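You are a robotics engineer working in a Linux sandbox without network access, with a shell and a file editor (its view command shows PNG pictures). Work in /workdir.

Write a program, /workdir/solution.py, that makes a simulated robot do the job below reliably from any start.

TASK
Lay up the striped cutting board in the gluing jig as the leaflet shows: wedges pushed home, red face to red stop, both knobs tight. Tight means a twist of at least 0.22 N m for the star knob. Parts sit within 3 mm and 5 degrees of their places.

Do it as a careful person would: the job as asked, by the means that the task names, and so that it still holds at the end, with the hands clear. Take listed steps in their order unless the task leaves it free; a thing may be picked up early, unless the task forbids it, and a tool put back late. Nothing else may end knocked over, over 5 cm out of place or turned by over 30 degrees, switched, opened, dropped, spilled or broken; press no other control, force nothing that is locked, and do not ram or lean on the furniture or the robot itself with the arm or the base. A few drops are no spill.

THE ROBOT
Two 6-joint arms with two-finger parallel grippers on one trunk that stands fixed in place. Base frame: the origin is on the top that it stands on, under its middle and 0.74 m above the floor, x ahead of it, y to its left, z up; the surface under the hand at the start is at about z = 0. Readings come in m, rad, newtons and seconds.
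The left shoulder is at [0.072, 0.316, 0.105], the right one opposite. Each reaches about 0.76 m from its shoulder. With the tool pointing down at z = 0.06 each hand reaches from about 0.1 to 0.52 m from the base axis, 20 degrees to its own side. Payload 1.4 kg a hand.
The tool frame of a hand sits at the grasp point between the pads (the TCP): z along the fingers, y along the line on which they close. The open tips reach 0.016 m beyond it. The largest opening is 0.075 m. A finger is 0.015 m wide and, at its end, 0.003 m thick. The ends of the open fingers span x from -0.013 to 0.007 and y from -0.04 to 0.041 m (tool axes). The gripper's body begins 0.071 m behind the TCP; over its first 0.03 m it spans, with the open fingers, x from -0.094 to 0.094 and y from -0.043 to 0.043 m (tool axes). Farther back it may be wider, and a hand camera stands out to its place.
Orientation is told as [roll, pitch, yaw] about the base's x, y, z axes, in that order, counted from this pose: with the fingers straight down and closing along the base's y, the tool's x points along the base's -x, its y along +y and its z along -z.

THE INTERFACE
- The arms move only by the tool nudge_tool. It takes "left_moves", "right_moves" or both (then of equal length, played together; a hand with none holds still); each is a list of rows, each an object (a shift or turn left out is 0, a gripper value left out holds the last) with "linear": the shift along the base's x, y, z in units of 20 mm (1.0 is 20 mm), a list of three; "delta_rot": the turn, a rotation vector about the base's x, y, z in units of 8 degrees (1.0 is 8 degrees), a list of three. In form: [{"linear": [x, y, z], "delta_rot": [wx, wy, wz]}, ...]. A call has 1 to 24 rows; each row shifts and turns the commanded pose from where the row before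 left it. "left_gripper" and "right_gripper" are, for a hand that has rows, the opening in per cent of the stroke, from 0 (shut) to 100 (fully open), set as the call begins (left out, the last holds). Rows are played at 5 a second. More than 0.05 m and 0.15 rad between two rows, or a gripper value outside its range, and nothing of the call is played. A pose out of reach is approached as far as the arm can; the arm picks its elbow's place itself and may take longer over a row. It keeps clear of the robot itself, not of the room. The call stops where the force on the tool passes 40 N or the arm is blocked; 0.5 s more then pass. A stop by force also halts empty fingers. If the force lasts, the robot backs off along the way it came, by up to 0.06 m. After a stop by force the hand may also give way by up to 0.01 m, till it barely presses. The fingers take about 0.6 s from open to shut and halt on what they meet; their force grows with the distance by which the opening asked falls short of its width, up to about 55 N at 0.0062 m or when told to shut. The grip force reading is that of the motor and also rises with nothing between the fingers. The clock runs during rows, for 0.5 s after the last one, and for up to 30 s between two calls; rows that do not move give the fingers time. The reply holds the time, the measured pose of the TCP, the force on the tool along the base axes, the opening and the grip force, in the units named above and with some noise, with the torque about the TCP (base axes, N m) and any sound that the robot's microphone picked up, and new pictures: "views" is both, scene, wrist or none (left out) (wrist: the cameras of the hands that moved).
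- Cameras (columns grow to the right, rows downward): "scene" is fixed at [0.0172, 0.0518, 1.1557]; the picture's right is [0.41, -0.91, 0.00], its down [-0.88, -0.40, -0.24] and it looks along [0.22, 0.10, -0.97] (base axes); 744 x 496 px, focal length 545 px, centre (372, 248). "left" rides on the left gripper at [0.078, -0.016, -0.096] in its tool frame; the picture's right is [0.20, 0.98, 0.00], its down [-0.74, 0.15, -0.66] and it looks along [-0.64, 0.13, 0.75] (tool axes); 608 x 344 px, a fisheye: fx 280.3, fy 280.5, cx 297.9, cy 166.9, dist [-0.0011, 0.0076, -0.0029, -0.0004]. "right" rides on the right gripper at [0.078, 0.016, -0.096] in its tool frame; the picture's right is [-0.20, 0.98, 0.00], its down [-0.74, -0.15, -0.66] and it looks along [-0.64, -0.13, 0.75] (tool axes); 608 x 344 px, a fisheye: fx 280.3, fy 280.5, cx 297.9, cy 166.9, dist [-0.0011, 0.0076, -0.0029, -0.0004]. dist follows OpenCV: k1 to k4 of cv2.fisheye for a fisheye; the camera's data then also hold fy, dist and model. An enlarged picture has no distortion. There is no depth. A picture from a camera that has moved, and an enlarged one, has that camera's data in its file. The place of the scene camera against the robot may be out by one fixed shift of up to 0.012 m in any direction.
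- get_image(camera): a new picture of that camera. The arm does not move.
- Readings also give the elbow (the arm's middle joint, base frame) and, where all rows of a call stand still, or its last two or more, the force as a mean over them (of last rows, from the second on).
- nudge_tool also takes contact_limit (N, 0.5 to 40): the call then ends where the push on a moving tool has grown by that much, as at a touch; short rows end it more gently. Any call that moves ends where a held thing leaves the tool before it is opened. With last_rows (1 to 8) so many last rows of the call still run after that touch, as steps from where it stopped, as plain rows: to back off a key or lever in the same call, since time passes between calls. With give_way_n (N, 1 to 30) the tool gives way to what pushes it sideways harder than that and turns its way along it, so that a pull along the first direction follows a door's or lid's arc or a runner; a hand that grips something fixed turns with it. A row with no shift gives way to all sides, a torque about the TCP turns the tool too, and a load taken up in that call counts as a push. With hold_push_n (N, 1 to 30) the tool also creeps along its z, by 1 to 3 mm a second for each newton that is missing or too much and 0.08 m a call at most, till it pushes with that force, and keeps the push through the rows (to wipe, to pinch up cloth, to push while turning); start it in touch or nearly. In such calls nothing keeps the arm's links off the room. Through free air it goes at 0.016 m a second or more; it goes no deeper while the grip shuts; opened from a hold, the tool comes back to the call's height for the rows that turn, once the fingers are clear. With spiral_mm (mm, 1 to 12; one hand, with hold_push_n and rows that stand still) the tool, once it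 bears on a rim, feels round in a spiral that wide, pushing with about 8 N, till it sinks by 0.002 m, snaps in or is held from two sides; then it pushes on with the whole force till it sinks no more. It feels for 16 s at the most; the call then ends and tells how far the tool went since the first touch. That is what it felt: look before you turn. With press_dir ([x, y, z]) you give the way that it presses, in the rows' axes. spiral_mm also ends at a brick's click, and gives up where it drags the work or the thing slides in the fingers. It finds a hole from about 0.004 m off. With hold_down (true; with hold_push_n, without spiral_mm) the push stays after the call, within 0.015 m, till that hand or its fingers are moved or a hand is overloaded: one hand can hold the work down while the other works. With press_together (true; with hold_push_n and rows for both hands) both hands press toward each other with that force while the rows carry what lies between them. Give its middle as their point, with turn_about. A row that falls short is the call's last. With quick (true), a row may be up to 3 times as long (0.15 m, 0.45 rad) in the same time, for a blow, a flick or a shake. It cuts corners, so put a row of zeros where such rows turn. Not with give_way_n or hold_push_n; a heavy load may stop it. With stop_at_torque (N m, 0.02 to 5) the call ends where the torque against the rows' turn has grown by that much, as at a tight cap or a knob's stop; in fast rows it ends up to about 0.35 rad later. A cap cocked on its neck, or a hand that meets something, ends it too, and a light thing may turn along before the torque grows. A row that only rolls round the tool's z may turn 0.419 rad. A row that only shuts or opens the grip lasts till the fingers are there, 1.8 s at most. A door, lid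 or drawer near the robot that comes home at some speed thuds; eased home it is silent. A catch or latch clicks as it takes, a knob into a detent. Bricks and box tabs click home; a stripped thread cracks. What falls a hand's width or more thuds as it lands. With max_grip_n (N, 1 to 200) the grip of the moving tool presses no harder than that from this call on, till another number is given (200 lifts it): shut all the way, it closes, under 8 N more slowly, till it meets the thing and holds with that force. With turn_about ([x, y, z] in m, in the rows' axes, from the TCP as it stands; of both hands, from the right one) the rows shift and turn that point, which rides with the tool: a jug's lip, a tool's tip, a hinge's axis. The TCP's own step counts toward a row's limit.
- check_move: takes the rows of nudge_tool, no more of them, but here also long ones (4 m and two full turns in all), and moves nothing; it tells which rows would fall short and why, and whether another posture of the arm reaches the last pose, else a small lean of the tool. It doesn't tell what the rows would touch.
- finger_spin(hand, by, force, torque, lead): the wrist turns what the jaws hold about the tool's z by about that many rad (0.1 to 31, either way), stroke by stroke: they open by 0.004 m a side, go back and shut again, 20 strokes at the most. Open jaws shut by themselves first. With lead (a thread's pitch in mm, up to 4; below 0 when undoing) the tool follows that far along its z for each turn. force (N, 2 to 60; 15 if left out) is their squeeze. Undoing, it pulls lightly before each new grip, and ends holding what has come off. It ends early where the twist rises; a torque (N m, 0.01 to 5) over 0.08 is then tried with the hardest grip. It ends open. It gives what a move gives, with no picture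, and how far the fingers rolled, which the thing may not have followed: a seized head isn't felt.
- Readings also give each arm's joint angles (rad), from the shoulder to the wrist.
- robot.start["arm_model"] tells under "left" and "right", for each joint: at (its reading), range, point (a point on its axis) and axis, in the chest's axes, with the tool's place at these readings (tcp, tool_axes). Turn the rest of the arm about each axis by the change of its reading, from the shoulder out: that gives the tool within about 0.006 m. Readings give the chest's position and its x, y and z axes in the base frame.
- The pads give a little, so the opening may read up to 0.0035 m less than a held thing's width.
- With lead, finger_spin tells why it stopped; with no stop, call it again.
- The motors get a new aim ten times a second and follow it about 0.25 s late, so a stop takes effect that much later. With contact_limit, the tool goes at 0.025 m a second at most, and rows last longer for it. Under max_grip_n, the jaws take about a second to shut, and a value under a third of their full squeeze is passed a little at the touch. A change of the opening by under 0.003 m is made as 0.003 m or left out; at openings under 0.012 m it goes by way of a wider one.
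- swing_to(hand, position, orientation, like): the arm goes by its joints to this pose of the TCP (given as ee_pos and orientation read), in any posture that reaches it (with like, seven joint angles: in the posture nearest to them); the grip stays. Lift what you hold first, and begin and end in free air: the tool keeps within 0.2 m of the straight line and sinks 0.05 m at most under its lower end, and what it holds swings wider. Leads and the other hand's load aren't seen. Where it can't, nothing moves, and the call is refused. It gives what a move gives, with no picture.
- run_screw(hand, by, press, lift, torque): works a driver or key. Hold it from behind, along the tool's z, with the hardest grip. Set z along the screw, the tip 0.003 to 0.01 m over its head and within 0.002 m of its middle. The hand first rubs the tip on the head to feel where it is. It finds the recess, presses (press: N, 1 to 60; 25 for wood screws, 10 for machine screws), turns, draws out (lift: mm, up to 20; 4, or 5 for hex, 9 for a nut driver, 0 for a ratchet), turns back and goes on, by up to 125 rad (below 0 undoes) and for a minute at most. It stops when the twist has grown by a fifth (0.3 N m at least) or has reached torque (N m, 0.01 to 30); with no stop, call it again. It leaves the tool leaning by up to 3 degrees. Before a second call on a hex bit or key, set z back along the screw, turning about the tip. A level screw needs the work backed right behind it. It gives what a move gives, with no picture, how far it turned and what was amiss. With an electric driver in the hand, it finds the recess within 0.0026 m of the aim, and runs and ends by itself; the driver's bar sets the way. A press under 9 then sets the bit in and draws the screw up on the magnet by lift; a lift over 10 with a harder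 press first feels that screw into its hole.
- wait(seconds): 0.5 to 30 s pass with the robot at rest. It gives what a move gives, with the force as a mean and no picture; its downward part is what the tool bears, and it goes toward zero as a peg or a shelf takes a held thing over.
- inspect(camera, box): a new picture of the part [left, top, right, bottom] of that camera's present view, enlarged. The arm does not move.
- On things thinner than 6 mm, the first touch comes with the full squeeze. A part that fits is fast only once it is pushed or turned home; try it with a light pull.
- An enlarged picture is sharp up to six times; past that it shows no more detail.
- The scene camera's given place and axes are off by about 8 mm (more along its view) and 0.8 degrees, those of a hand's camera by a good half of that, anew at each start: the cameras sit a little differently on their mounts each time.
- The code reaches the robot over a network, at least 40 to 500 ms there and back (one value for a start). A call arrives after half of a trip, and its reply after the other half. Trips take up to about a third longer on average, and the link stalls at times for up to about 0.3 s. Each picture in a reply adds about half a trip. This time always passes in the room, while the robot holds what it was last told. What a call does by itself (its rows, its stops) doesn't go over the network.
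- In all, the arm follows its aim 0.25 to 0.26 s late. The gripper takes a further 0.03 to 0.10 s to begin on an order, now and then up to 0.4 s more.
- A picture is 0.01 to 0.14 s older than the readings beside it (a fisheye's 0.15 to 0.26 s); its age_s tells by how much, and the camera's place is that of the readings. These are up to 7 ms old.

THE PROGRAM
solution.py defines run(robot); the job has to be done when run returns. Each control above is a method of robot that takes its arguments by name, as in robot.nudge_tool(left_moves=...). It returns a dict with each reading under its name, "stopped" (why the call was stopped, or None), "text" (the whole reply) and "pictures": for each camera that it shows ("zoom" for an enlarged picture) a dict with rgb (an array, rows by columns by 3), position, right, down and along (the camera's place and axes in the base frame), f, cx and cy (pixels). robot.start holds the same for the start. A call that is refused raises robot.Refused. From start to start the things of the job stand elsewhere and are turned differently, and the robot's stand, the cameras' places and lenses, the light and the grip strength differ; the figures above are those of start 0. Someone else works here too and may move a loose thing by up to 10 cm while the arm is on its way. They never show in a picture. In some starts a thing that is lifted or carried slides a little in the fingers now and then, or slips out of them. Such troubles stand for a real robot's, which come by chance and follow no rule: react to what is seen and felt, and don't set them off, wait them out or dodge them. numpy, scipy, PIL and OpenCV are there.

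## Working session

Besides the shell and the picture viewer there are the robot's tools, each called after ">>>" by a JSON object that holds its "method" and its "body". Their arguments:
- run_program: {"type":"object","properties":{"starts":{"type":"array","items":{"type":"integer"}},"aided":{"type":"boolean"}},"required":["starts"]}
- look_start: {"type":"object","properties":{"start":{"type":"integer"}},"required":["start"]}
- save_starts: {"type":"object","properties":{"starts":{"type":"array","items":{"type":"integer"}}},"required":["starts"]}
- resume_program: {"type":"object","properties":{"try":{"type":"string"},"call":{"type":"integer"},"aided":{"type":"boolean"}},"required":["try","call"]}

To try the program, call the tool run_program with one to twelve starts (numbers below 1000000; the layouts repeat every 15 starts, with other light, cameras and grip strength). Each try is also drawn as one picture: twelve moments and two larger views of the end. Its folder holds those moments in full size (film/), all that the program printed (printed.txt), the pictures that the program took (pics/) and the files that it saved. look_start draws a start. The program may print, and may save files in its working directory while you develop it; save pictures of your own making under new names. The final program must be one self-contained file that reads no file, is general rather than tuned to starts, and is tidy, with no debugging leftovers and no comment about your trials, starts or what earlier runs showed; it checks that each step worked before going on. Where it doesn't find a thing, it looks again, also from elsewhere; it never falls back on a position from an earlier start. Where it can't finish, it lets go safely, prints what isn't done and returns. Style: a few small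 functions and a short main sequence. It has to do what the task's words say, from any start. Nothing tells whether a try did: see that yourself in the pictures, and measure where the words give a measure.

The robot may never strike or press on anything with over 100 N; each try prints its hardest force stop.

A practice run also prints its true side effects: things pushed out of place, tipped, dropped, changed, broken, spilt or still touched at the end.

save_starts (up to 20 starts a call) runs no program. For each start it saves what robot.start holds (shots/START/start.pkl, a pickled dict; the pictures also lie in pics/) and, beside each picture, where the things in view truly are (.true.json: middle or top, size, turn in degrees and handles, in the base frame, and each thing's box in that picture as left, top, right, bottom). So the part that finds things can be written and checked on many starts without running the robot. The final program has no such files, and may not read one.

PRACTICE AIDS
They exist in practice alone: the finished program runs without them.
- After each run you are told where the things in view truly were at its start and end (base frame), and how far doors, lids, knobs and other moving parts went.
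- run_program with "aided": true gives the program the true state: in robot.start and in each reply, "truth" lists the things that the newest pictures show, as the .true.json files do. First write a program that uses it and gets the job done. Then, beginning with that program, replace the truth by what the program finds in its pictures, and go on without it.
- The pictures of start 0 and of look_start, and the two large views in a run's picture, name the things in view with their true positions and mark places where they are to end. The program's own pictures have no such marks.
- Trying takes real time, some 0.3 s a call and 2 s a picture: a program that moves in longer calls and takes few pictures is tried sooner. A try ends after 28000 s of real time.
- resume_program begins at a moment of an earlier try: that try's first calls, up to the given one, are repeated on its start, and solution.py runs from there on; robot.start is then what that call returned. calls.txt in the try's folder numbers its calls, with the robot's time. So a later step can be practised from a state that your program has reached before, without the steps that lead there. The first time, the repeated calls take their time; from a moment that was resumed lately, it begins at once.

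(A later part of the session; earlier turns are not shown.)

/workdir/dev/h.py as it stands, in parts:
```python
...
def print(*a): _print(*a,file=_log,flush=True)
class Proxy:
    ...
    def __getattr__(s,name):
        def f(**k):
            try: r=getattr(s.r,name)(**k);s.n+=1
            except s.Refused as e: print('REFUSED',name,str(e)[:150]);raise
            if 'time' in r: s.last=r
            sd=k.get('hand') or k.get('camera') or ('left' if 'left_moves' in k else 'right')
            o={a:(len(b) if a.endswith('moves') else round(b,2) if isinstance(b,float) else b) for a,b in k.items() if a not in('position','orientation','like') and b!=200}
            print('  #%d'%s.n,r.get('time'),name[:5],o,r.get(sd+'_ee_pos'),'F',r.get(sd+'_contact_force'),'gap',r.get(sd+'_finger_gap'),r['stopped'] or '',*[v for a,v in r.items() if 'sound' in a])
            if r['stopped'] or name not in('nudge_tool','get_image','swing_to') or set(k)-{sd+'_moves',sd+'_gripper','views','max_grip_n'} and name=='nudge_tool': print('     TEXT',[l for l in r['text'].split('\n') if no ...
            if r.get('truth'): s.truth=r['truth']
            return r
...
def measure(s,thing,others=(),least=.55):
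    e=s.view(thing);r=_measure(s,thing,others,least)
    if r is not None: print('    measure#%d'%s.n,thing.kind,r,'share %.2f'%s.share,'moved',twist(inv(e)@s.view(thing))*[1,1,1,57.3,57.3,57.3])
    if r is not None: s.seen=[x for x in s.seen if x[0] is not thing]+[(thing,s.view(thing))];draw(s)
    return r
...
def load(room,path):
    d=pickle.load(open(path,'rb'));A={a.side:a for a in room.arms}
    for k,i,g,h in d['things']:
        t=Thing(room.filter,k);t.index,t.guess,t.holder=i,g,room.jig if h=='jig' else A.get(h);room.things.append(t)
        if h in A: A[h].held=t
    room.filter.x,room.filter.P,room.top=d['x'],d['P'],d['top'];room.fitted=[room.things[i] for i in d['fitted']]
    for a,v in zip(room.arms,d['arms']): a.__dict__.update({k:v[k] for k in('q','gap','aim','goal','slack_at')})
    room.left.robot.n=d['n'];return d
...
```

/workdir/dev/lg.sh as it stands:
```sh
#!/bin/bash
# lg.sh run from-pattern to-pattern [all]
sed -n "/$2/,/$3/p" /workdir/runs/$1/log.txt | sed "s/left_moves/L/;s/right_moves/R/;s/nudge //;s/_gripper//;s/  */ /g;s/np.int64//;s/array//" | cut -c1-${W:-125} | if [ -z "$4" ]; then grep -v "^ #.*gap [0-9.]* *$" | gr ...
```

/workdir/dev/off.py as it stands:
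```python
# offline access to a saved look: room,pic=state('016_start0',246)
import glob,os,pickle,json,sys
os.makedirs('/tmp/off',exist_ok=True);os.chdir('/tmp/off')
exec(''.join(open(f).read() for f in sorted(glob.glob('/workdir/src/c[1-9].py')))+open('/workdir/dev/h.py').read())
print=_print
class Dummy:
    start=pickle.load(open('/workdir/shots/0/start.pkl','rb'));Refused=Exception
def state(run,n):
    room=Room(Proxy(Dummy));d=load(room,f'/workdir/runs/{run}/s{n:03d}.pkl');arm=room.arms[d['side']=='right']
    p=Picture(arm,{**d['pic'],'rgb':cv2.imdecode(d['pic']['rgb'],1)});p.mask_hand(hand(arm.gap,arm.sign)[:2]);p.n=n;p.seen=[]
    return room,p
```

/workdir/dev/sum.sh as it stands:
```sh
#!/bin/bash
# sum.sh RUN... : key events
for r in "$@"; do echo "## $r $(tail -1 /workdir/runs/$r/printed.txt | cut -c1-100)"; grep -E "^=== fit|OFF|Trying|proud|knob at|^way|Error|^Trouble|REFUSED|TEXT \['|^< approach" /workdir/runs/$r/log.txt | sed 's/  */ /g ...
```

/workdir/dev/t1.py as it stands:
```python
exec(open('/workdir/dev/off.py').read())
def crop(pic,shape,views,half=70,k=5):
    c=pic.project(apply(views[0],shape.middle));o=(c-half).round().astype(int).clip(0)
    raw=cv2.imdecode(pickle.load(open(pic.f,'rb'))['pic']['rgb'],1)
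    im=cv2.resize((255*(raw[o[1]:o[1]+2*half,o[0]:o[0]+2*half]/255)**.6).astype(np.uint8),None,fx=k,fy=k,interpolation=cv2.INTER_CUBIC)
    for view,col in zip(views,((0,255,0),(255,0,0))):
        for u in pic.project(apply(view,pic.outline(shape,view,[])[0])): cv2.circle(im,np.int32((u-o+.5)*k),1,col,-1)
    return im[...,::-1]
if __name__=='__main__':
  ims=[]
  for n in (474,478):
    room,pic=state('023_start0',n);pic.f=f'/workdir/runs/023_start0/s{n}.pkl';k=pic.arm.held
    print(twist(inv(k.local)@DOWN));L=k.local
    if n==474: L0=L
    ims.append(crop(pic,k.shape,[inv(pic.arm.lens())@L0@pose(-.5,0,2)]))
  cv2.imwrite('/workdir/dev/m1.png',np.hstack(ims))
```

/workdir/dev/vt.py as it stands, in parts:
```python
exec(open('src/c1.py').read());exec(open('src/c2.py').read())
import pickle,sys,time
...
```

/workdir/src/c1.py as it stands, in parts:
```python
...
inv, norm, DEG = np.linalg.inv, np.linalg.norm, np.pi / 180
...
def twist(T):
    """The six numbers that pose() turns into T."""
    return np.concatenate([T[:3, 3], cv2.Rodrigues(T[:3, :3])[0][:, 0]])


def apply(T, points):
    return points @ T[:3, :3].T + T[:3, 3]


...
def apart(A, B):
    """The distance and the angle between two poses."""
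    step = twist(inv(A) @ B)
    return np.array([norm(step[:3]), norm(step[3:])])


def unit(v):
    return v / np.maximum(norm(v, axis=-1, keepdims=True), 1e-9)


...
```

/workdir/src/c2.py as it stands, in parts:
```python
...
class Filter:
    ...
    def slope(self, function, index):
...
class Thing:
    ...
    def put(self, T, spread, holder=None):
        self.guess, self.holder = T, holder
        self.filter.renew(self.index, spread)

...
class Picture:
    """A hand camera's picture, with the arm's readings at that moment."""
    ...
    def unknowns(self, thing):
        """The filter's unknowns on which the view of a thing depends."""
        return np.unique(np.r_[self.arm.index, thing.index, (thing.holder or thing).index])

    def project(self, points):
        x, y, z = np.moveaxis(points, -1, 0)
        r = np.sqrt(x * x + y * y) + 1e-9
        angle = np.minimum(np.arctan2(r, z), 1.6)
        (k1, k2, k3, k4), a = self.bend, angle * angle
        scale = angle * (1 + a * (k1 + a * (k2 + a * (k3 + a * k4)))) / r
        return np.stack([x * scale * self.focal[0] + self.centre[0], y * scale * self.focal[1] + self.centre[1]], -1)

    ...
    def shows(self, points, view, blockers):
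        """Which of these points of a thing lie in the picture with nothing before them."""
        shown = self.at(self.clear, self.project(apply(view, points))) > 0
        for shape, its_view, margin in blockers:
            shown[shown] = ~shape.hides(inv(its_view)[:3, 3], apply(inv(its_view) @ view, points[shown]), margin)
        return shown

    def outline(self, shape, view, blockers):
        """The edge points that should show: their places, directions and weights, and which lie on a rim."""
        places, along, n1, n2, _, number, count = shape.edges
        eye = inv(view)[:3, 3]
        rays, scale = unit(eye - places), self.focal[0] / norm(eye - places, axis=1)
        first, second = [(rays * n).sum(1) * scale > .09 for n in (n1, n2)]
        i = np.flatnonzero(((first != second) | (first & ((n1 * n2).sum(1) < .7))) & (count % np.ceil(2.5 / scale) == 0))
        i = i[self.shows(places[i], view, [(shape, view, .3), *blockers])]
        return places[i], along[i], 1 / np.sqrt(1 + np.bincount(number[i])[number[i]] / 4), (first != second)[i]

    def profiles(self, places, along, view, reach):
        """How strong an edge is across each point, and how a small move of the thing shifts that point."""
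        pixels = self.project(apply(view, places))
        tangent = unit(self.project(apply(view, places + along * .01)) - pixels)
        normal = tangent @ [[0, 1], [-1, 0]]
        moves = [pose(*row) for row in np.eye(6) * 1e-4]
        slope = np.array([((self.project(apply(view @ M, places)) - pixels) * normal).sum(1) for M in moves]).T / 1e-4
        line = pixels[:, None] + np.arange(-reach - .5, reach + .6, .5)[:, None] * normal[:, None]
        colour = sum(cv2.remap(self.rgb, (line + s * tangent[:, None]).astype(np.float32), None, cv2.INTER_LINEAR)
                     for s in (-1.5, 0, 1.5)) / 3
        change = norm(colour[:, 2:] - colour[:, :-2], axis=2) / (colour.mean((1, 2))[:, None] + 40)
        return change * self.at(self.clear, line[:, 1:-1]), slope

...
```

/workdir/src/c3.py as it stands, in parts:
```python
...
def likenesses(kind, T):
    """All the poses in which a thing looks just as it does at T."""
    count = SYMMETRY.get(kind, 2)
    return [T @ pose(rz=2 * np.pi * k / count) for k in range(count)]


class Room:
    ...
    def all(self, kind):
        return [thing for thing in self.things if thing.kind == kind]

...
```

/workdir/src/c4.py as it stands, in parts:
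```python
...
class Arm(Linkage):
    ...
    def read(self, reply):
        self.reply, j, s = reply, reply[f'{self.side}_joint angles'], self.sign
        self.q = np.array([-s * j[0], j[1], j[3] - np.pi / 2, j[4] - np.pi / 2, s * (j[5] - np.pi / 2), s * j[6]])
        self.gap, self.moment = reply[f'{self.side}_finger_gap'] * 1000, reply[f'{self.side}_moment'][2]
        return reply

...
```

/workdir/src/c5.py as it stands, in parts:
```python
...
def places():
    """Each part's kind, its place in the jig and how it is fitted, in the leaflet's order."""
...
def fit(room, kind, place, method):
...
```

```bash
cd /workdir; dev/sum.sh 030_start21 | tail -32; tail -22 runs/030_start21/printed.txt | cut -c1-250
```

```text
## 030_start21 fitted 2 calls 195 cpu 76
=== fit cherry
 0.8 ('cost 0.0', 'left', ([22., 0., 30., 0., 0., 0.]), np.int64(56))
 OFF cherry [ 1.34 -0.53 -0.85 0.29 -0.25 0.02] ('true', [0.411, 0.279, 0.033], -90.0, 0)
 OFF cherry [ 0.18 -0.27 0.61 -0.24 0.28 -0.08] ('true', [0.421, 0.279, 0.033], -90.0, 0)
=== fit maple
 1.4 ('cost 0.2', 'left', ([22., 0., 30., 0., 0., 0.]), np.int64(46))
 TEXT ['stopped in row 6 (left hand): the held thing left the tool; the commanded pose is now the measured one']
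Trying again: the left arm stopped: stopped in row 6 (left hand): the held thing left the tool; the commanded pose is now the measured one
 1.4 ('cost 0.2', 'left', ([22., 0., 30., 0., 0., 0.]), np.int64(46))
 TEXT ['stopped in row 7 (left hand): the held thing left the tool; the commanded pose is now the measured one']
Trying again: the left arm stopped: stopped in row 7 (left hand): the held thing left the tool; the commanded pose is now the measured one
 0.9 ('cost 0.3', 'left', ([22., 0., 30., 0., 0., 0.]), np.int64(46))
 OFF maple [ 1.08 -2.34 -0.4 -0.11 -0.29 0.13] ('true', [0.387, 0.279, 0.033], 90.0, 0)
 OFF maple [ 0.01 -0.19 -0.01 -0.09 -0.01 -0.15] ('true', [0.398, 0.28, 0.033], 90.0, 0)
=== fit walnut
 9.5 ('cost 26.7', 'left', ([22. , -5.3 , 28.48, 32. , -0. , -0. ]), np.int64(58))
Trying again: a finger has landed on something at the walnut
 6.8 ('cost 26.9', 'left', ([22. , -5.3 , 28.48, 32. , -0. , -0. ]), np.int64(58))
Trying again: the fingers have missed the walnut
Trying again: the walnut is gone
Trying again: the walnut is gone
FAIL Trouble('the walnut does not get into its place')
fitted 2 calls 195 cpu 76
```

```bash
cd /workdir; cat > dev/t6.py <<'E'
exec(open('/workdir/dev/t1.py').read().split("if __name__")[0])
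ims=[]
for run,n in (('030_start16',242),('030_start18',195),('030_start18',206),('030_start20',199)):
    room,pic=state(run,n);raw=cv2.imdecode(pickle.load(open(f'/workdir/runs/{run}/s{n}.pkl','rb'))['pic']['rgb'],1)
    ims.append(raw[...,::-1])
cv2.imwrite('/workdir/dev/m1.png',np.vstack([np.hstack(ims[:2]),np.hstack(ims[2:])]))
E
OMP_NUM_THREADS=1 python3 dev/t6.py
```

```text
(no output)
```

View /workdir/dev/m1.png

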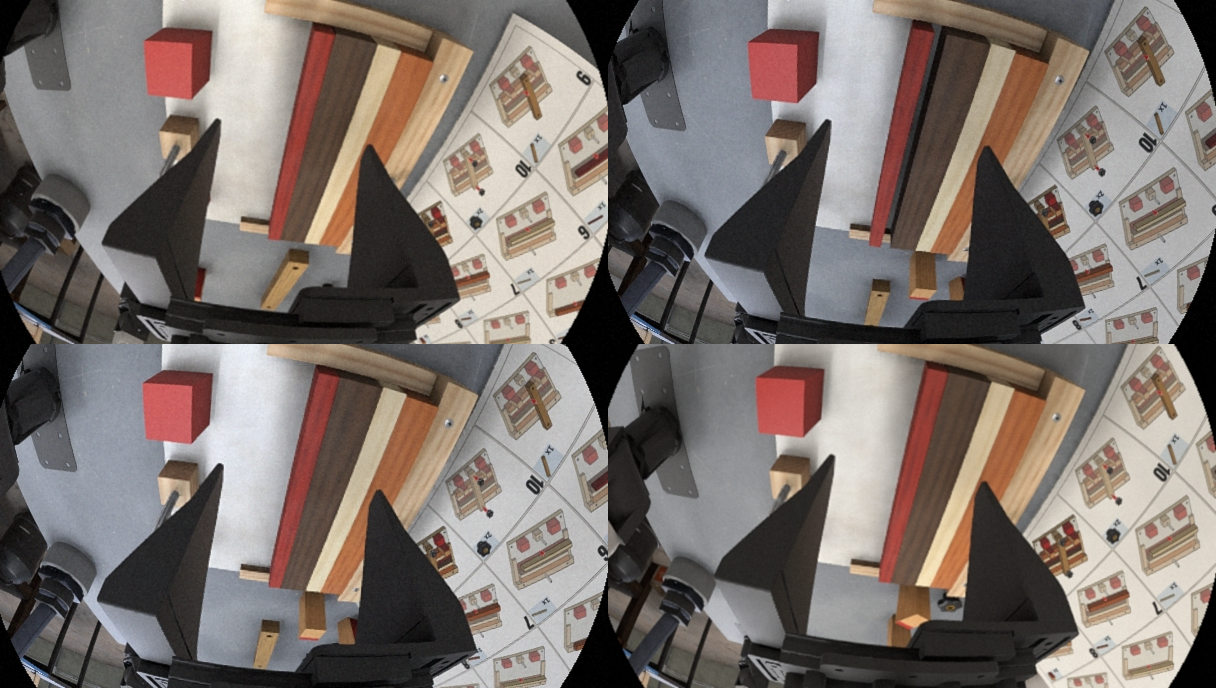

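```bash
cd /workdir; cat > dev/t6.py <<'E'
exec(open('/workdir/dev/t1.py').read().split("if __name__")[0])
ims=[]
for run,n in (('030_start16',242),('030_start18',206),('030_start20',199)):
    room,pic=state(run,n);raw=cv2.imdecode(pickle.load(open(f'/workdir/runs/{run}/s{n}.pkl','rb'))['pic']['rgb'],1)
    part=room.all('padauk')[0];place=places()[3][1]
    place=min(likenesses('padauk',place),key=lambda P:apart(P,part.local)[1])
    pic.measure(room.jig,room.things,.4);part.put(place,(1,3,2,.02,.02,.02),room.jig)
    e=pic.view(part);H=room.filter.slope(lambda: twist(inv(e)@pic.view(part)),pic.unknowns(part))[1]
    bl=[(o.shape,pic.view(o),-.5) for o in room.things if o is not part]
    view,rows,share=pic.fit(part.shape,e,H@room.filter.P@H.T,bl);print(share,twist(inv(e)@view))
    k=3;im=cv2.resize(raw[:300,230:380],None,fx=k,fy=k,interpolation=cv2.INTER_CUBIC)
    P,al,w,rim=pic.outline(part.shape,view,bl);ch=pic.profiles(P,al,view,2)[0]
    for u,c,r in zip(pic.project(apply(view,P)),ch,rim): cv2.circle(im,np.int32((u-(230,0)+.5)*k),1,(0,255,0) if r else (0,0,255),-1)
    for y,z in {(round(p[1]),round(p[2])) for p in P}:
        m=(P[:,1].round()==y)&(P[:,2].round()==z)
        if m.sum()>5: print(y,z,m.sum(),rim[m].mean(),ch[m].mean(0))
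    ims.append(im[...,::-1])
cv2.imwrite('/workdir/dev/m1.png',np.hstack(ims))
E
OMP_NUM_THREADS=1 python3 dev/t6.py
```

```text
    measure#242 jig True share 0.86 moved [-0.02  0.27  0.18  0.01 -0.   -0.  ]
0.3584905660377358 [ 0.31 -1.84  0.71  0.01  0.01 -0.01]
-7 30 64 0.59375 [0.17 0.23 0.26 0.27 0.24 0.2  0.15 0.12 0.12]
7 30 60 1.0 [0.12 0.11 0.1  0.07 0.05 0.04 0.03 0.03 0.03]
    measure#206 jig True share 0.84 moved [-1.09 -1.29 -0.46 -0.15  0.18 -0.1 ]
0.4519230769230769 [ 0.29 -2.75  0.47  0.01  0.   -0.  ]
-7 30 64 0.46875 [0.06 0.13 0.22 0.31 0.35 0.32 0.24 0.15 0.09]
7 30 64 1.0 [0.1  0.07 0.05 0.03 0.03 0.02 0.03 0.02 0.02]
-7 0 16 1.0 [0.02 0.02 0.02 0.01 0.01 0.01 0.02 0.04 0.09]
    measure#199 jig True share 0.92 moved [-0.77  0.12 -0.37 -0.06  0.14  0.07]
0.38333333333333336 [ 0.63 -2.06  0.52  0.    0.   -0.01]
-7 30 64 0.359375 [0.23 0.24 0.24 0.22 0.19 0.16 0.14 0.12 0.12]
7 30 53 1.0 [0.12 0.12 0.1  0.07 0.05 0.04 0.03 0.03 0.02]
-7 0 23 1.0 [0.01 0.02 0.03 0.06 0.11 0.17 0.23 0.26 0.26]
```

View /workdir/dev/m1.png

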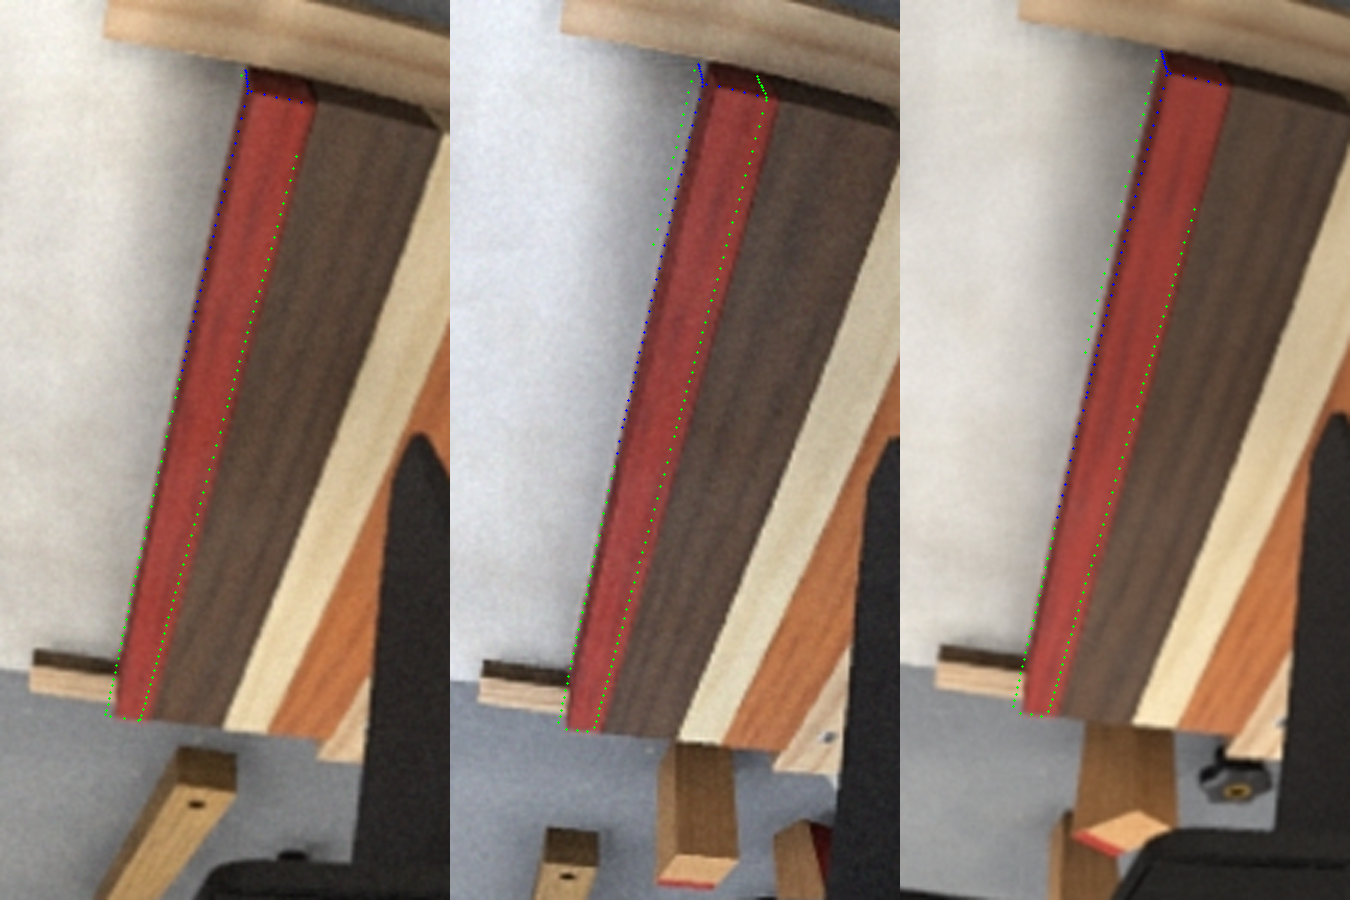

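```bash
cd /workdir; python3 - <<'E'
import re
p='src/c2.py';s=open(p).read()
old=s[s.index("        first, second = [(rays * n)"):s.index("    def profiles")]
new='''        first, second = [(rays * n).sum(1) * scale for n in (n1, n2)]
        rim, crease = first * second < 0, (np.minimum(first, second) > .2) & ((n1 * n2).sum(1) < .7)
        i = np.flatnonzero((rim | crease) & (count % np.ceil(2.5 / scale) == 0))
        i = i[self.shows(places[i], view, [(shape, view, .3), *blockers])]
        return places[i], along[i], 1 / np.sqrt(1 + np.bincount(number[i])[number[i]] / 4), rim[i]

'''
open(p,'w').write(s.replace(old,new))
E
OMP_NUM_THREADS=1 python3 dev/t6.py; W=150 dev/lg.sh 030_start21 "=== fit maple" "=== fit walnut" all | grep -v "measure#.*True" | head -75
```

```text
    measure#242 jig True share 0.85 moved [ 0.    0.33  0.19  0.01 -0.    0.01]
1.0 [ 0.37  0.13  0.53 -0.    0.01 -0.  ]
-7 0 30 1.0 [0.08 0.15 0.23 0.3  0.33 0.31 0.23 0.14 0.08]
    measure#206 jig True share 0.81 moved [-1.03 -1.13 -0.42 -0.15  0.18 -0.07]
1.0 [ 0.33 -0.02  0.59  0.    0.   -0.  ]
-7 0 37 1.0 [0.06 0.14 0.24 0.34 0.38 0.34 0.25 0.15 0.08]
    measure#199 jig True share 0.83 moved [-0.83 -0.11 -0.41 -0.05  0.14  0.02]
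1.0 [ 0.39  0.29  0.6  -0.    0.    0.  ]
-7 0 35 1.0 [0.08 0.15 0.23 0.3  0.33 0.31 0.24 0.15 0.08]
=== fit maple
> pick maple 
> approach maple 
 #83 183.5 {'L': 5, 'left': 100.0} [0.4119, 0.3578, 0.1358] F [-4.6, -0.6, -1.7] gap 0.075 
 #84 184.3 swing {'hand': 'left'} [0.4119, 0.3581, 0.1361] F [0.1, -0.1, -0.2] gap 0.075 
 #85 188.3 {'L': 17} [0.2097, -0.0506, 0.1216] F [-2.7, 6.8, -3.7] gap 0.075 
 #86 189.1 {'L': 1, 'views': 'wrist'} [0.2097, -0.0506, 0.1216] F [-2.7, 6.1, -2.9] gap 0.075 
 #87 192.3 {'L': 10} [0.2071, -0.052, 0.0641] F [1.3, -1.9, 2.6] gap 0.075 
 miss [-2.07 -1.47 1.51] [-0.02 0.24 -0. ] dq [-0.25 0.18 -0.63 0.5 -0.24 0.24]
 #88 193.1 {'L': 1, 'views': 'wrist'} [0.2072, -0.0521, 0.064] F [1.0, -2.2, 1.1] gap 0.075 
< approach cpu 1.4 ('cost 0.2', 'left', ([22., 0., 30., 0., 0., 0.]), (46))
 #89 195.5 {'L': 5, 'left': 61.33} [0.2073, -0.0518, 0.0638] F [0.6, 0.1, 0.9] gap 0.046 
 #90 196.7 {'L': 3} [0.2074, -0.0533, 0.0577] F [0.9, -1.6, 1.2] gap 0.046 
 miss [-1.9 -1.28 0.78] [-0.09 0.19 0.05] dq [-0.22 0.08 -0.33 0.21 -0.21 0.27]
 #91 197.8 {'L': 3} [0.2078, -0.0516, 0.0565] F [1.0, -1.9, 1.0] gap 0.046 
 settled 2 [ 0.44 -0.96 0.78 0.27 0.12 -0.23]
 #92 199.8 {'L': 7} [0.2072, -0.0536, 0.0365] F [0.1, 0.4, 2.4] gap 0.046 
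 miss [-1.74 -1.25 3.1 ] [-0.53 0.08 0.05] dq [-0.17 -0.49 -0.05 0.04 -0.27 0.22]
 #93 201.7 {'L': 5, 'left': 0.0} [0.2071, -0.0536, 0.0361] F [-0.8, 2.2, 3.0] gap 0.0172 
 #94 203.7 {'L': 11} [0.2072, -0.0513, 0.0764] F [0.6, -1.0, -1.0] gap 0.0 stopped in row 6 (left hand): the held thing left the tool; the commanded p
 TEXT ['stopped in row 6 (left hand): the held thing left the tool; the commanded pose is now the measured one']
Trying again: the left arm stopped: stopped in row 6 (left hand): the held thing left the tool; the commanded pose is now the measured one
 #95 204.4 swing {'hand': 'left'} [0.2076, -0.0514, 0.0757] F [-0.9, 0.8, 0.8] gap 0.0 
 #96 206.2 {'L': 5, 'left': 13.33} [0.2076, -0.0513, 0.0757] F [0.5, 1.4, -0.9] gap 0.0101 
 #97 208.6 {'L': 9} [0.2086, -0.0508, 0.1397] F [-3.2, 6.6, -3.6] gap 0.0101 
 miss [ 0.63 -0.76 3.7 ] [-0.43 -0.16 -0.06] dq [ 0.05 -0.05 -0.87 0.42 -0. -0.1 ]
> pick maple 
> approach maple 
 #98 210.6 {'L': 5, 'left': 100.0} [0.2087, -0.0515, 0.1395] F [-1.6, 0.5, 0.1] gap 0.0748 
 #99 211.3 swing {'hand': 'left'} [0.2088, -0.0514, 0.1397] F [0.1, 0.4, -0.8] gap 0.0748 
 #100 212.9 {'L': 5} [0.2076, -0.0481, 0.1187] F [3.1, -6.5, 1.8] gap 0.0748 
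 #101 213.7 {'L': 1, 'views': 'wrist'} [0.2076, -0.0481, 0.1187] F [3.3, -6.5, 1.0] gap 0.0748 
 #102 216.9 {'L': 10} [0.2082, -0.0514, 0.0612] F [1.1, -2.1, 2.2] gap 0.0748 
 miss [ 0.15 2.33 -2.33] [ 0.56 -0.06 0.37] dq [ 0.07 0.09 0.49 -0.09 0.25 0.3 ]
 #103 217.7 {'L': 1, 'views': 'wrist'} [0.2082, -0.0514, 0.0612] F [1.2, -2.0, 1.8] gap 0.0748 
< approach cpu 1.4 ('cost 0.2', 'left', ([22., 0., 30., 0., 0., 0.]), (46))
 #104 220.1 {'L': 5, 'left': 61.33} [0.2079, -0.0507, 0.0602] F [1.5, -2.5, 1.9] gap 0.0458 
 #105 221.2 {'L': 3} [0.2079, -0.0516, 0.0562] F [2.2, -1.7, 1.6] gap 0.0458 
 miss [-0.24 1.49 -0.8 ] [ 0.25 -0.12 0.25] dq [-0.01 -0.11 0.4 -0.11 0.2 0.26]
 settled 1 [ 1.56 -0.18 0.8 -0.12 0.25 -0.25]
 #106 223.2 {'L': 7} [0.2071, -0.0509, 0.035] F [-0.7, 2.0, 1.1] gap 0.0458 
 miss [-0.42 2.63 2.49] [ 0.09 -0.18 0.36] dq [ 0.04 -0.67 0.49 0.18 0.2 0.32]
 #107 225.0 {'L': 5, 'left': 0.0} [0.2072, -0.0512, 0.035] F [-0.3, 2.1, 2.9] gap 0.0172 
 #108 227.7 {'L': 11} [0.21, -0.0535, 0.1109] F [-0.9, 3.7, -4.0] gap 0.0172 
 miss [ 1.31 -0.67 -2.12] [ 0.28 -0.1 0.42] dq [ 0.1 0.52 -0.28 -0.03 0.2 0.32]
> check_hold left 
 #109 228.5 {'L': 1, 'views': 'wrist'} [0.2099, -0.0533, 0.111] F [-1.9, 2.4, -3.8] gap 0.0172 
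< check_hold cpu 0.2 [17.22 -0.5 33. 0.27 -0.08 0.17]
< pick cpu 1.6 
> hover left 
 #110 229.5 swing {'hand': 'left'} [0.2102, -0.0538, 0.1107] F [-0.5, -0.2, -2.1] gap 0.0172 
 #111 232.1 {'L': 14} [0.3499, 0.0823, 0.1267] F [0.3, 0.5, 1.0] gap 0.0 stopped in row 7 (left hand): the held thing left the tool; the commanded pos
 TEXT ['stopped in row 7 (left hand): the held thing left the tool; the commanded pose is now the measured one']
Trying again: the left arm stopped: stopped in row 7 (left hand): the held thing left the tool; the commanded pose is now the measured one
 #112 232.9 swing {'hand': 'left'} [0.35, 0.0823, 0.1266] F [-1.1, 0.2, 1.0] gap 0.0 
 #113 234.7 {'L': 5, 'left': 13.33} [0.35, 0.0824, 0.1266] F [-0.4, 1.2, 0.0] gap 0.0101 
 #114 237.0 {'L': 9} [0.3507, 0.0821, 0.1835] F [0.0, -0.2, -2.0] gap 0.0101 
 miss [ 0.13 -0.25 -3.93] [0.58 0.66 0.04] dq [-0.01 0.72 -0.03 0.2 -0.02 0.04]
> pick maple 
> approach maple 
 #115 239.7 {'L': 5, 'left': 100.0} [0.3505, 0.0819, 0.184] F [1.0, -0.6, -1.0] gap 0.0748 
 #116 240.4 swing {'hand': 'left'} [0.3507, 0.082, 0.1833] F [-1.1, 0.5, -0.2] gap 0.0748 
 #117 245.9 {'L': 24} [0.3816, 0.5849, 0.13] F [-5.5, -5.3, -3.3] gap 0.0748 
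 #118 247.1 {'L': 3} [0.369, 0.6024, 0.1307] F [0.2, 0.4, 1.9] gap 0.0748 
 #119 247.8 {'L': 1, 'views': 'wrist'} [0.369, 0.6024, 0.1306] F [1.7, 1.2, 2.9] gap 0.0748 
 #120 250.8 {'L': 10} [0.3693, 0.6002, 0.0683] F [0.1, 0.5, 1.8] gap 0.0748 
 miss [-1.65 -1.14 4.36] [ 0.15 -0.62 0.11] dq [ 0.19 -1.24 1.1 -0.41 -0.36 -0.08]
 #121 251.5 {'L': 1, 'views': 'wrist'} [0.3693, 0.6001, 0.0682] F [0.5, 1.2, 1.4] gap 0.0748 
< approach cpu 0.9 ('cost 0.3', 'left', ([22., 0., 30., 0., 0., 0.]), (46))
 #122 253.7 {'L': 5, 'left': 61.33} [0.3694, 0.5999, 0.0679] F [-0.8, 0.2, 0.2] gap 0.0458 
 #123 254.9 {'L': 3} [0.3718, 0.5992, 0.0643] F [-0.7, 1.2, 2.6] gap 0.0458 
 miss [-0.72 -0.98 6.9 ] [ 0.33 -0.64 0.16] dq [ 0.07 -1.2 0.43 0.07 -0.25 0.08]
 #124 256.2 {'L': 3} [0.3714, 0.5979, 0.0544] F [-2.2, -3.0, 0.2] gap 0.0458 
 #125 257.4 {'L': 3} [0.3712, 0.5978, 0.0544] F [-3.9, -3.8, -1.6] gap 0.0458 
 #126 258.6 {'L': 3} [0.3707, 0.5981, 0.0524] F [-5.5, -5.7, -1.9] gap 0.0458 
```

```bash
cd /workdir; for s in 16 17 18 19 20 21; do echo == $s; grep -E "^< check_hold|^< approach|left the tool;.*\]$" runs/030_start$s/log.txt | sed 's/cpu [0-9.]*//;s/array//;s/np.int64//;s/  */ /g;s/< check_hold//;s/< approach/\nA/' | cut -c1-70 | tr -d '\n' | sed 's/A (/\n(/g' | cut -c1-230; echo; done; grep -l "left the tool" runs/*/log.txt
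```

```text
== 16

('cost 0.4', 'left', ([22., 0., 30., 0., 0., 0.]), (56)) [19.22 -0.47 32.38 0.15 -0.5 0.22] [19.99 -0.3 31.66 0.08 -0.5 0.27]
('cost 0.0', 'left', ([22., 0., 30., 0., 0., 0.]), (46)) [20.3 -0.41 30.98 -0.05 -0.12 0.22] [21.91 0.52 27.97 -0.43 -1.34 -0.05]
('cost 26.8', 'right', ([22., 0., 30., 0., 0., 0.]), (58)) [19.64 0.34 30.54 -0.13 0.17 0.22] [19.34 0.34 30.66 -0.14 -0.02 0.19]
('cost 0.7', 'left', ([22., 0., 30., 0., 0., 0.]), (58)) [17.41 -0.36 33.69 0.12 -0.26 0.12] [17.23 -0.44 34.17 0.14 -0.01 0.16]
('cost 6.2', 'left', ([ 22. , 3.75, 29.27, -22. , -0. , 0. ]), (42)) [18.48 -0.72 30.1 0.93 -0.44 0.25] [19.06 -0.82 30.49 1.05 -0.03 0.3 ]

== 17

('cost 0.2', 'left', ([22., 0., 30., 0., 0., 0.]), (56)) [22.27 -0.61 34.34 0.19 -0.21 0.19] [24.58 -0.12 33.23 0.02 -0.03 0.15]
('cost 0.2', 'left', ([22., 0., 30., 0., 0., 0.]), (46)) [23.3 -0.43 31.26 0.05 0.17 0.12] [22.35 -0.56 31.68 0.17 0.12 0.13]
('cost 1.5', 'left', ([ 20.26, 0. , 29.85, 0. , -10. , 0. ]), (58)) [ 19.68 -0.09 29.52 0.08 -10.8 0.28] [ 21.14 -0.03 29.34 0.1 -10.62 0.37]
('cost 0.4', 'left', ([22., 0., 30., 0., 0., 0.]), (42)) [21.59 -0.95 32.21 0.91 -0.21 0.27] [21.93 -1.09 32.94 1.16 0.31 0.34]

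== 18

('cost 0.3', 'left', ([22., 0., 30., 0., 0., 0.]), (56)) [22.37 -0.41 32.24 0.11 -0.13 0.22] [24.79 0.15 30.9 -0.1 -0.05 0.15]
('cost 5.4', 'left', ([20.26, -1.88, 29.67, 10.97, -9.97, -0.96]), ( [ 15.35 -0.7 34.68 -0.32 -10.67 0.21] [ 15.62 -0.57 34.38 -0.57 -10.79 0.2 ]
('cost 0.3', 'left', ([22., 0., 30., 0., 0., 0.]), (58)) [20.49 -0.09 32.57 0.04 2. 0.02] [22.56 -0.02 32.44 0.06 2.45 0.16]
('cost 0.0', 'left', ([22., 0., 30., 0., 0., 0.]), (42)) [19.7 -0.36 31.12 0.29 -0.86 0.21] [20.92 -0.39 31.48 0.2 -0.51 0.24]

== 19

('cost 0.4', 'left', ([22., 0., 30., 0., 0., 0.]), (56)) [21.19 -0.43 32.94 0.12 -0.16 0.19] [22.97 -0.32 33.02 0.12 0.62 0.24]
('cost 3.8', 'left', ([22. , -1.91, 29.82, 11. , -0. , -0. ]), (36)) [24.43 0.38 27.33 -0.06 -1.86 0.27] [24.94 0.41 27.3 -0.01 -1.69 0.37]
('cost 26.4', 'right', ([22., 0., 30., 0., 0., 0.]), (58)) [20.22 0.33 28.5 -0.15 -0.65 -0.1 ] [19.62 0.36 28.62 -0.19 -0.75 -0.08]
('cost 1.5', 'left', ([ 20.26, 0. , 29.85, 0. , -10. , 0. ]), (58)) [17.66 -0.31 27.01 0.15 -9.79 0.45] [17.71 -0.47 27.09 0.15 -9.85 0.31]
('cost 0.1', 'left', ([22., 0., 30., 0., 0., 0.]), (42)) [30.44 0.74 24.79 -0.22 -1.38 -0.02] [30.18 0.71 24.64 -0.19 -1.53 0.01]

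== 20

('cost 0.3', 'left', ([22., 0., 30., 0., 0., 0.]), (56)) [19.17 -0.63 33.2 0.22 -0.69 0.44] [20.97 0.01 31.36 -0.05 -1.01 0.33]
('cost 0.2', 'left', ([22., 0., 30., 0., 0., 0.]), (46)) [22.6 -0.64 30.89 0.19 -0.42 0.13] [22.14 -0.73 31.2 0.27 -0.4 0.17]
('cost 0.3', 'left', ([22., 0., 30., 0., 0., 0.]), (58)) [25.45 0.11 33.02 -0.01 -0.72 0.22] [26.1 0.13 32.87 -0.01 -0.54 0.27]
('cost 0.2', 'left', ([22., 0., 30., 0., 0., 0.]), (42)) [19.87 -0.84 31.02 0.53 0.19 0.12] [19.91 -0.86 30.94 0.45 0.19 0.12]

== 21

('cost 0.0', 'left', ([22., 0., 30., 0., 0., 0.]), (56)) [21.28 0.06 32.21 -0.01 -1. 0.2 ] [22.77 0.09 31.51 -0.04 -0.92 0.21]
('cost 0.2', 'left', ([22., 0., 30., 0., 0., 0.]), (46)) TEXT ['stopped in row 6 (left hand): the held thing left the tool; th
('cost 0.2', 'left', ([22., 0., 30., 0., 0., 0.]), (46)) [17.22 -0.5 33. 0.27 -0.08 0.17] TEXT ['stopped in row 7 (left hand): the held thing left the tool; th
('cost 0.3', 'left', ([22., 0., 30., 0., 0., 0.]), (46)) [17.81 -0.58 25.14 0.68 0.33 0.21] [17.56 -0.53 25.32 0.67 0.39 0.19]
('cost 26.7', 'left', ([22. , -5.3 , 28.48, 32. , -0. , -0. ]), (58)
('cost 26.9', 'left', ([22. , -5.3 , 28.48, 32. , -0. , -0. ]), (58)

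runs/017_start0/log.txt
runs/027_start0/log.txt
runs/029_start0/log.txt
runs/030_start21/log.txt
```

```bash
cd /workdir; for r in 017_start0 027_start0 029_start0; do echo == $r; grep -B7 -m1 "left the tool" runs/$r/log.txt | sed "s/left_moves/L/;s/  */ /g" | cut -c1-150; done; ls runs/030_start21 | grep -v "^[so][0-9]"; head -c 1500 runs/030_start21/printed.txt; sed -n 90,96p runs/030_start21/calls.txt | cut -c1-200
```

```text
== 017_start0
 #369 830.3 nudge {'L': 3} [0.2401, -0.0666, 0.0873] F [0.6, -0.5, -1.8] gap 0.058 
 #370 831.6 nudge {'L': 3} [0.2406, -0.0695, 0.0914] F [0.4, -2.2, -1.1] gap 0.058 
 #371 832.9 nudge {'L': 3} [0.241, -0.0694, 0.0916] F [1.6, -4.3, -1.3] gap 0.058 
 settled [ 0.85 -1.91 1.01] [-0.35 -0.19 -0.03]
 #372 834.9 nudge {'L': 7} [0.2399, -0.0707, 0.0707] F [1.2, -2.2, 1.8] gap 0.058 
 miss [ 0.1 -2.41 3.51] [-0.5 -0.26 -0.09] dq [-0.13 -0.09 -0.74 0.24 0.04 0.05]
 #373 837.0 nudge {'L': 5, 'left_gripper': 0.0} [0.2399, -0.0706, 0.0706] F [0.2, 0.3, 2.1] gap 0.0291 
 #374 839.3 nudge {'L': 11} [0.2404, -0.0668, 0.1097] F [-0.6, -0.1, -0.3] gap 0.0 stopped in row 6 (left hand): the held thing left the tool; the com
== 027_start0
 T F [-2.4, 0.1, -1.1] [0.31, -0.04, 0.34] q5 -1.8 yaw -24.8 defl -2.07 gap 35.5 [] [([0.247, 0.23, 0.083], 163.0), ([0.495, -0.294, 0.012], -11.0)]
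 #663 1617.0 nudge {'L': 9} [0.255, 0.2171, 0.0994] F [4.1, -2.3, 2.3] gap 0.0354 
 miss [ 6.47 -6.1 0.75] [-1.39 -1.71 4.12] dq [ 0.43 -0.1 -0.43 -1.66 -0.48 3.72]
 #664 1618.3 nudge {'L': 3, 'views': 'wrist'} [0.255, 0.217, 0.0994] F [3.8, -3.4, 3.1] gap 0.0354 
 T F [3.8, -3.4, 3.1] [0.43, -0.02, 0.69] q5 -7.9 yaw -32.5 defl -4.04 gap 35.4 [] [([0.247, 0.23, 0.083], 162.0), ([0.495, -0.294, 0.012], -11.0)]
 #665 1620.8 nudge {'L': 9} [0.2563, 0.2131, 0.0998] F [3.1, -5.1, 2.0] gap 0.032 
 miss [ 8.06 -9.31 1.15] [-2.86 -1.75 0.62] dq [ 0.23 -0.2 -0.59 -2.14 -1.77 0.45]
 #666 1622.5 nudge {'L': 3, 'views': 'wrist'} [0.2649, 0.2035, 0.1001] F [-0.3, -0.4, -0.2] gap 0.0 stopped in row 3 (left hand): the held thing left 
== 029_start0
 #783 1737.4 nudge {'L': 24} [0.447, 0.2313, 0.086] F [-2.2, -0.7, -2.4] gap 0.0537 
 #784 1738.3 nudge {'L': 1} [0.447, 0.2313, 0.0861] F [-2.9, -0.2, -2.6] gap 0.0537 
 miss [ -2.66 1.77 -11.78] [ 0.49 0.69 -1.72] dq [-0.09 0.34 2.18 -1.79 0.44 -1.63]
 #785 1740.2 nudge {'L': 5, 'left_gripper': 0.0} [0.4578, 0.237, 0.0864] F [-1.0, 1.2, -0.2] gap 0.0318 
 #786 1742.0 nudge {'L': 6} [0.4611, 0.2339, 0.086] F [-4.8, 0.0, 0.4] gap 0.0308 
 miss [ 11.14 4.74 -11.7 ] [ 1.41 -2.74 2.55] dq [ 0.32 -0.38 2.78 -4.98 1.78 2.2 ]
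 turn 40 0.44 30.8 -2.802127430044349
 #787 1743.6 nudge {'L': 4} [0.4745, 0.2392, 0.0903] F [0.1, 0.6, 0.6] gap 0.0 stopped in row 4 (left hand): the held thing left the tool; the command
c0.pkl
c1.pkl
c2.pkl
calls.txt
cmd.pkl
cx.pkl
film
film.png
log.txt
pics
printed.txt
solution.py
FAIL Trouble('the walnut does not get into its place')
fitted 2 calls 195 cpu 76
90 196.7 s nudge_tool
91 197.8 s nudge_tool
92 199.8 s nudge_tool
93 201.7 s nudge_tool
94 203.7 s nudge_tool
95 204.4 s swing_to
96 206.2 s nudge_tool
```

```bash
cd /workdir; cat > dev/t7.py <<'E'
exec(open('/workdir/dev/off.py').read())
import re
new=Picture.outline
def old(self, shape, view, blockers):
        places, along, n1, n2, _, number, count = shape.edges
        eye = inv(view)[:3, 3]
        rays, scale = unit(eye - places), self.focal[0] / norm(eye - places, axis=1)
        first, second = [(rays * n).sum(1) * scale > .09 for n in (n1, n2)]
        i = np.flatnonzero(((first != second) | (first & ((n1 * n2).sum(1) < .7))) & (count % np.ceil(2.5 / scale) == 0))
        i = i[self.shows(places[i], view, [(shape, view, .3), *blockers])]
        return places[i], along[i], 1 / np.sqrt(1 + np.bincount(number[i])[number[i]] / 4), (first != second)[i]
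res=collections.defaultdict(list)
for run in sys.argv[1:]:
  for f in sorted(glob.glob(f'/workdir/runs/{run}/s[0-9]*.pkl')):
    n=int(f[-7:-4])
    if n<50: continue
    room,pic=state(run,n)
    for t in room.things:
        if t.kind in('leaflet',) or norm(pic.view(t)[:3,3])>350: continue
        r=[]
        for o in (old,new):
            Picture.outline=o;e=pic.view(t);sp=np.diag(np.square([1.5,1.5,1.5,.01,.01,.01]))
            v,rows,sh=pic.fit(t.shape,e,sp,[(o.shape,pic.view(o),-.5) for o in room.things if o is not t])
            r+=[sh,norm(twist(inv(e)@v)[:3])]
        if r[0] is not None and r[2] is not None: res[t.kind+('H' if t.holder in room.arms else 'J' if t.holder else '')].append(r)
for k,v in sorted(res.items()):
    v=np.array(v);print(k,len(v),'mean',v.mean(0),'share<.6',(v[:,[0,2]]<.6).sum(0))
E
OMP_NUM_THREADS=1 python3 dev/t7.py 030_start16 030_start18 > dev/o1 & OMP_NUM_THREADS=1 python3 dev/t7.py 019_start0 020_start0 028_start0 029_start0 > dev/o2; wait; cat dev/o1; echo; cat dev/o2; cat dev/leaf.py | head -20
```

```text
caul 10 mean [0.98 2.19 0.98 2.19] share<.6 [0 0]
cherry 15 mean [0.99 1.93 0.99 1.98] share<.6 [0 0]
cherryH 4 mean [0.98 0.81 0.98 0.79] share<.6 [0 0]
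cherryJ 20 mean [0.86 1.19 0.86 1.13] share<.6 [3 3]
jig 24 mean [0.9  1.65 0.89 1.65] share<.6 [0 0]
knob 13 mean [0.6  1.79 0.61 2.31] share<.6 [5 5]
maple 15 mean [0.93 1.84 0.93 1.74] share<.6 [0 0]
mapleH 4 mean [0.87 0.81 0.96 0.71] share<.6 [1 0]
mapleJ 7 mean [0.64 1.48 0.62 1.73] share<.6 [3 2]
padauk 11 mean [0.96 1.67 0.99 1.62] share<.6 [0 0]
padaukH 4 mean [1.   0.48 1.   0.55] share<.6 [0 0]
padaukJ 2 mean [0.26 4.35 0.34 6.04] share<.6 [2 2]
walnut 11 mean [0.97 1.88 0.98 1.78] share<.6 [0 0]
walnutH 6 mean [0.93 0.86 0.93 0.98] share<.6 [0 0]
walnutJ 8 mean [0.77 1.81 0.76 1.42] share<.6 [2 1]
wedge 16 mean [0.93 1.93 0.92 1.88] share<.6 [0 0]

caul 37 mean [0.95 1.84 0.94 1.83] share<.6 [1 1]
caulH 4 mean [0.88 1.16 0.95 1.51] share<.6 [0 0]
caulJ 14 mean [0.81 1.75 0.76 2.64] share<.6 [1 5]
cherry 65 mean [0.96 2.01 0.96 2.01] share<.6 [0 0]
jig 30 mean [0.92 1.61 0.92 1.52] share<.6 [0 0]
knob 31 mean [0.92 2.61 0.92 2.7 ] share<.6 [1 1]
knobH 16 mean [0.94 1.1  0.94 1.1 ] share<.6 [0 0]
knobJ 4 mean [0.49 2.25 0.48 1.79] share<.6 [4 4]
maple 5 mean [0.98 0.7  0.98 0.71] share<.6 [0 0]
padauk 19 mean [0.97 1.65 0.97 1.59] share<.6 [0 0]
tub 4 mean [0.73 3.05 0.74 3.4 ] share<.6 [0 0]
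walnut 34 mean [0.99 1.98 0.99 1.93] share<.6 [0 0]
wedge 26 mean [0.94 1.9  0.94 1.9 ] share<.6 [0 0]
wedgeH 19 mean [0.92 0.81 0.93 0.91] share<.6 [0 0]
wedgeJ 29 mean [0.99 1.15 0.99 1.15] share<.6 [0 0]
exec(open('dev/vt.py').read().split("if __name__")[0])
CT={**pickle.load(open('dev/camtruth0.pkl','rb')),**pickle.load(open('dev/camtruth1.pkl','rb'))}
ims=[]
for s in(5,8,10):
    T=[T for k,T in things(s) if k=='leaflet'][0];print([t['size'] for t in TR.truth(s) if t['name']=='leaflet'])
    for i,sd,q,gap,p in survey_log(s):
        if sd=='left' and abs(q[0]+.8)<.1 or sd=='right' and q[0]>.8:
            F=Filter();a=Linkage(F,sd);a.q,a.gap=q,gap;pic=Picture(a,p);C=CT[s,i][0].copy();C[:3,3]*=1000
            ims.append(draw(pic,[(SHAPES['leaflet'],inv(C)@T)]))
mont(ims,'dev/m1.png',2)
```

```bash
cd /workdir; cat > dev/t8.py <<'E'
exec(open('/workdir/dev/t1.py').read().split("if __name__")[0])
ims=[]
for run in ('020_start0','028_start0','029_start0'):
  for f in sorted(glob.glob(f'/workdir/runs/{run}/s[0-9]*.pkl')):
    n=int(f[-7:-4]);room,pic=state(run,n);t=room.all('caul')[0]
    if t.holder is not room.jig or norm(pic.view(t)[:3,3])>350: continue
    bl=[(o.shape,pic.view(o),-.5) for o in room.things if o is not t]
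    v,rows,sh=pic.fit(t.shape,pic.view(t),np.diag(np.square([1.5,1.5,1.5,.01,.01,.01])),bl);print(run,n,sh,twist(inv(pic.view(t))@v))
    if sh is not None and sh<.7 and len(ims)<4:
        im=cv2.resize(cv2.imdecode(pickle.load(open(f,'rb'))['pic']['rgb'],1),None,fx=2,fy=2,interpolation=cv2.INTER_CUBIC)
        P,al,w,rim=pic.outline(t.shape,v,bl)
        for u,r in zip(pic.project(apply(v,P)),rim): cv2.circle(im,np.int32((u+.5)*2),1,(0,255,0) if r else (0,0,255),-1)
        ims.append(im[:,300:900,::-1])
cv2.imwrite('/workdir/dev/m1.png',np.hstack(ims[::3]))
E
OMP_NUM_THREADS=1 python3 dev/t8.py
```

```text
028_start0 432 None [-0.  0. -0.  0.  0.  0.]
028_start0 443 None [0. 0. 0. 0. 0. 0.]
028_start0 445 None [ 0.  0. -0.  0.  0.  0.]
028_start0 447 None [-0.  0.  0.  0.  0.  0.]
028_start0 456 None [-0.  0.  0.  0.  0.  0.]
028_start0 459 0.9565217391304348 [ 0.37  0.16 -0.6  -0.    0.    0.  ]
028_start0 471 0.9701492537313433 [ 1.65  1.04  0.09 -0.   -0.    0.  ]
028_start0 484 1.0 [ 0.72 -0.99 -0.34 -0.    0.    0.  ]
029_start0 460 0.43023255813953487 [ 1.52 -3.06  2.09  0.   -0.   -0.  ]
029_start0 467 0.5 [ 0.51 -3.71  2.06  0.    0.01  0.  ]
029_start0 489 0.47115384615384615 [ 0.76 -5.49  3.08  0.    0.01  0.01]
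029_start0 515 0.6043956043956044 [ 0.5  -3.01  2.43  0.    0.01  0.01]
029_start0 526 0.6296296296296297 [ 1.05 -0.64  1.34  0.    0.02  0.01]
029_start0 529 0.5568181818181818 [ 1.08 -3.74  1.31  0.    0.02  0.  ]
029_start0 717 0.9464285714285714 [ 0.65  2.04 -0.97 -0.   -0.   -0.  ]
029_start0 743 None [-0. -0.  0.  0.  0.  0.]
029_start0 745 None [0. 0. 0. 0. 0. 0.]
029_start0 759 None [0. 0. 0. 0. 0. 0.]
029_start0 762 0.9701492537313433 [-0.88  2.32  1.46 -0.   -0.01  0.01]
029_start0 793 0.8571428571428571 [-0.   -2.31  0.39  0.   -0.   -0.01]
029_start0 795 0.9473684210526315 [ 0.    0.41 -0.13 -0.    0.    0.  ]
029_start0 797 0.8888888888888888 [ 0.    0.52  0.07 -0.   -0.    0.  ]
```

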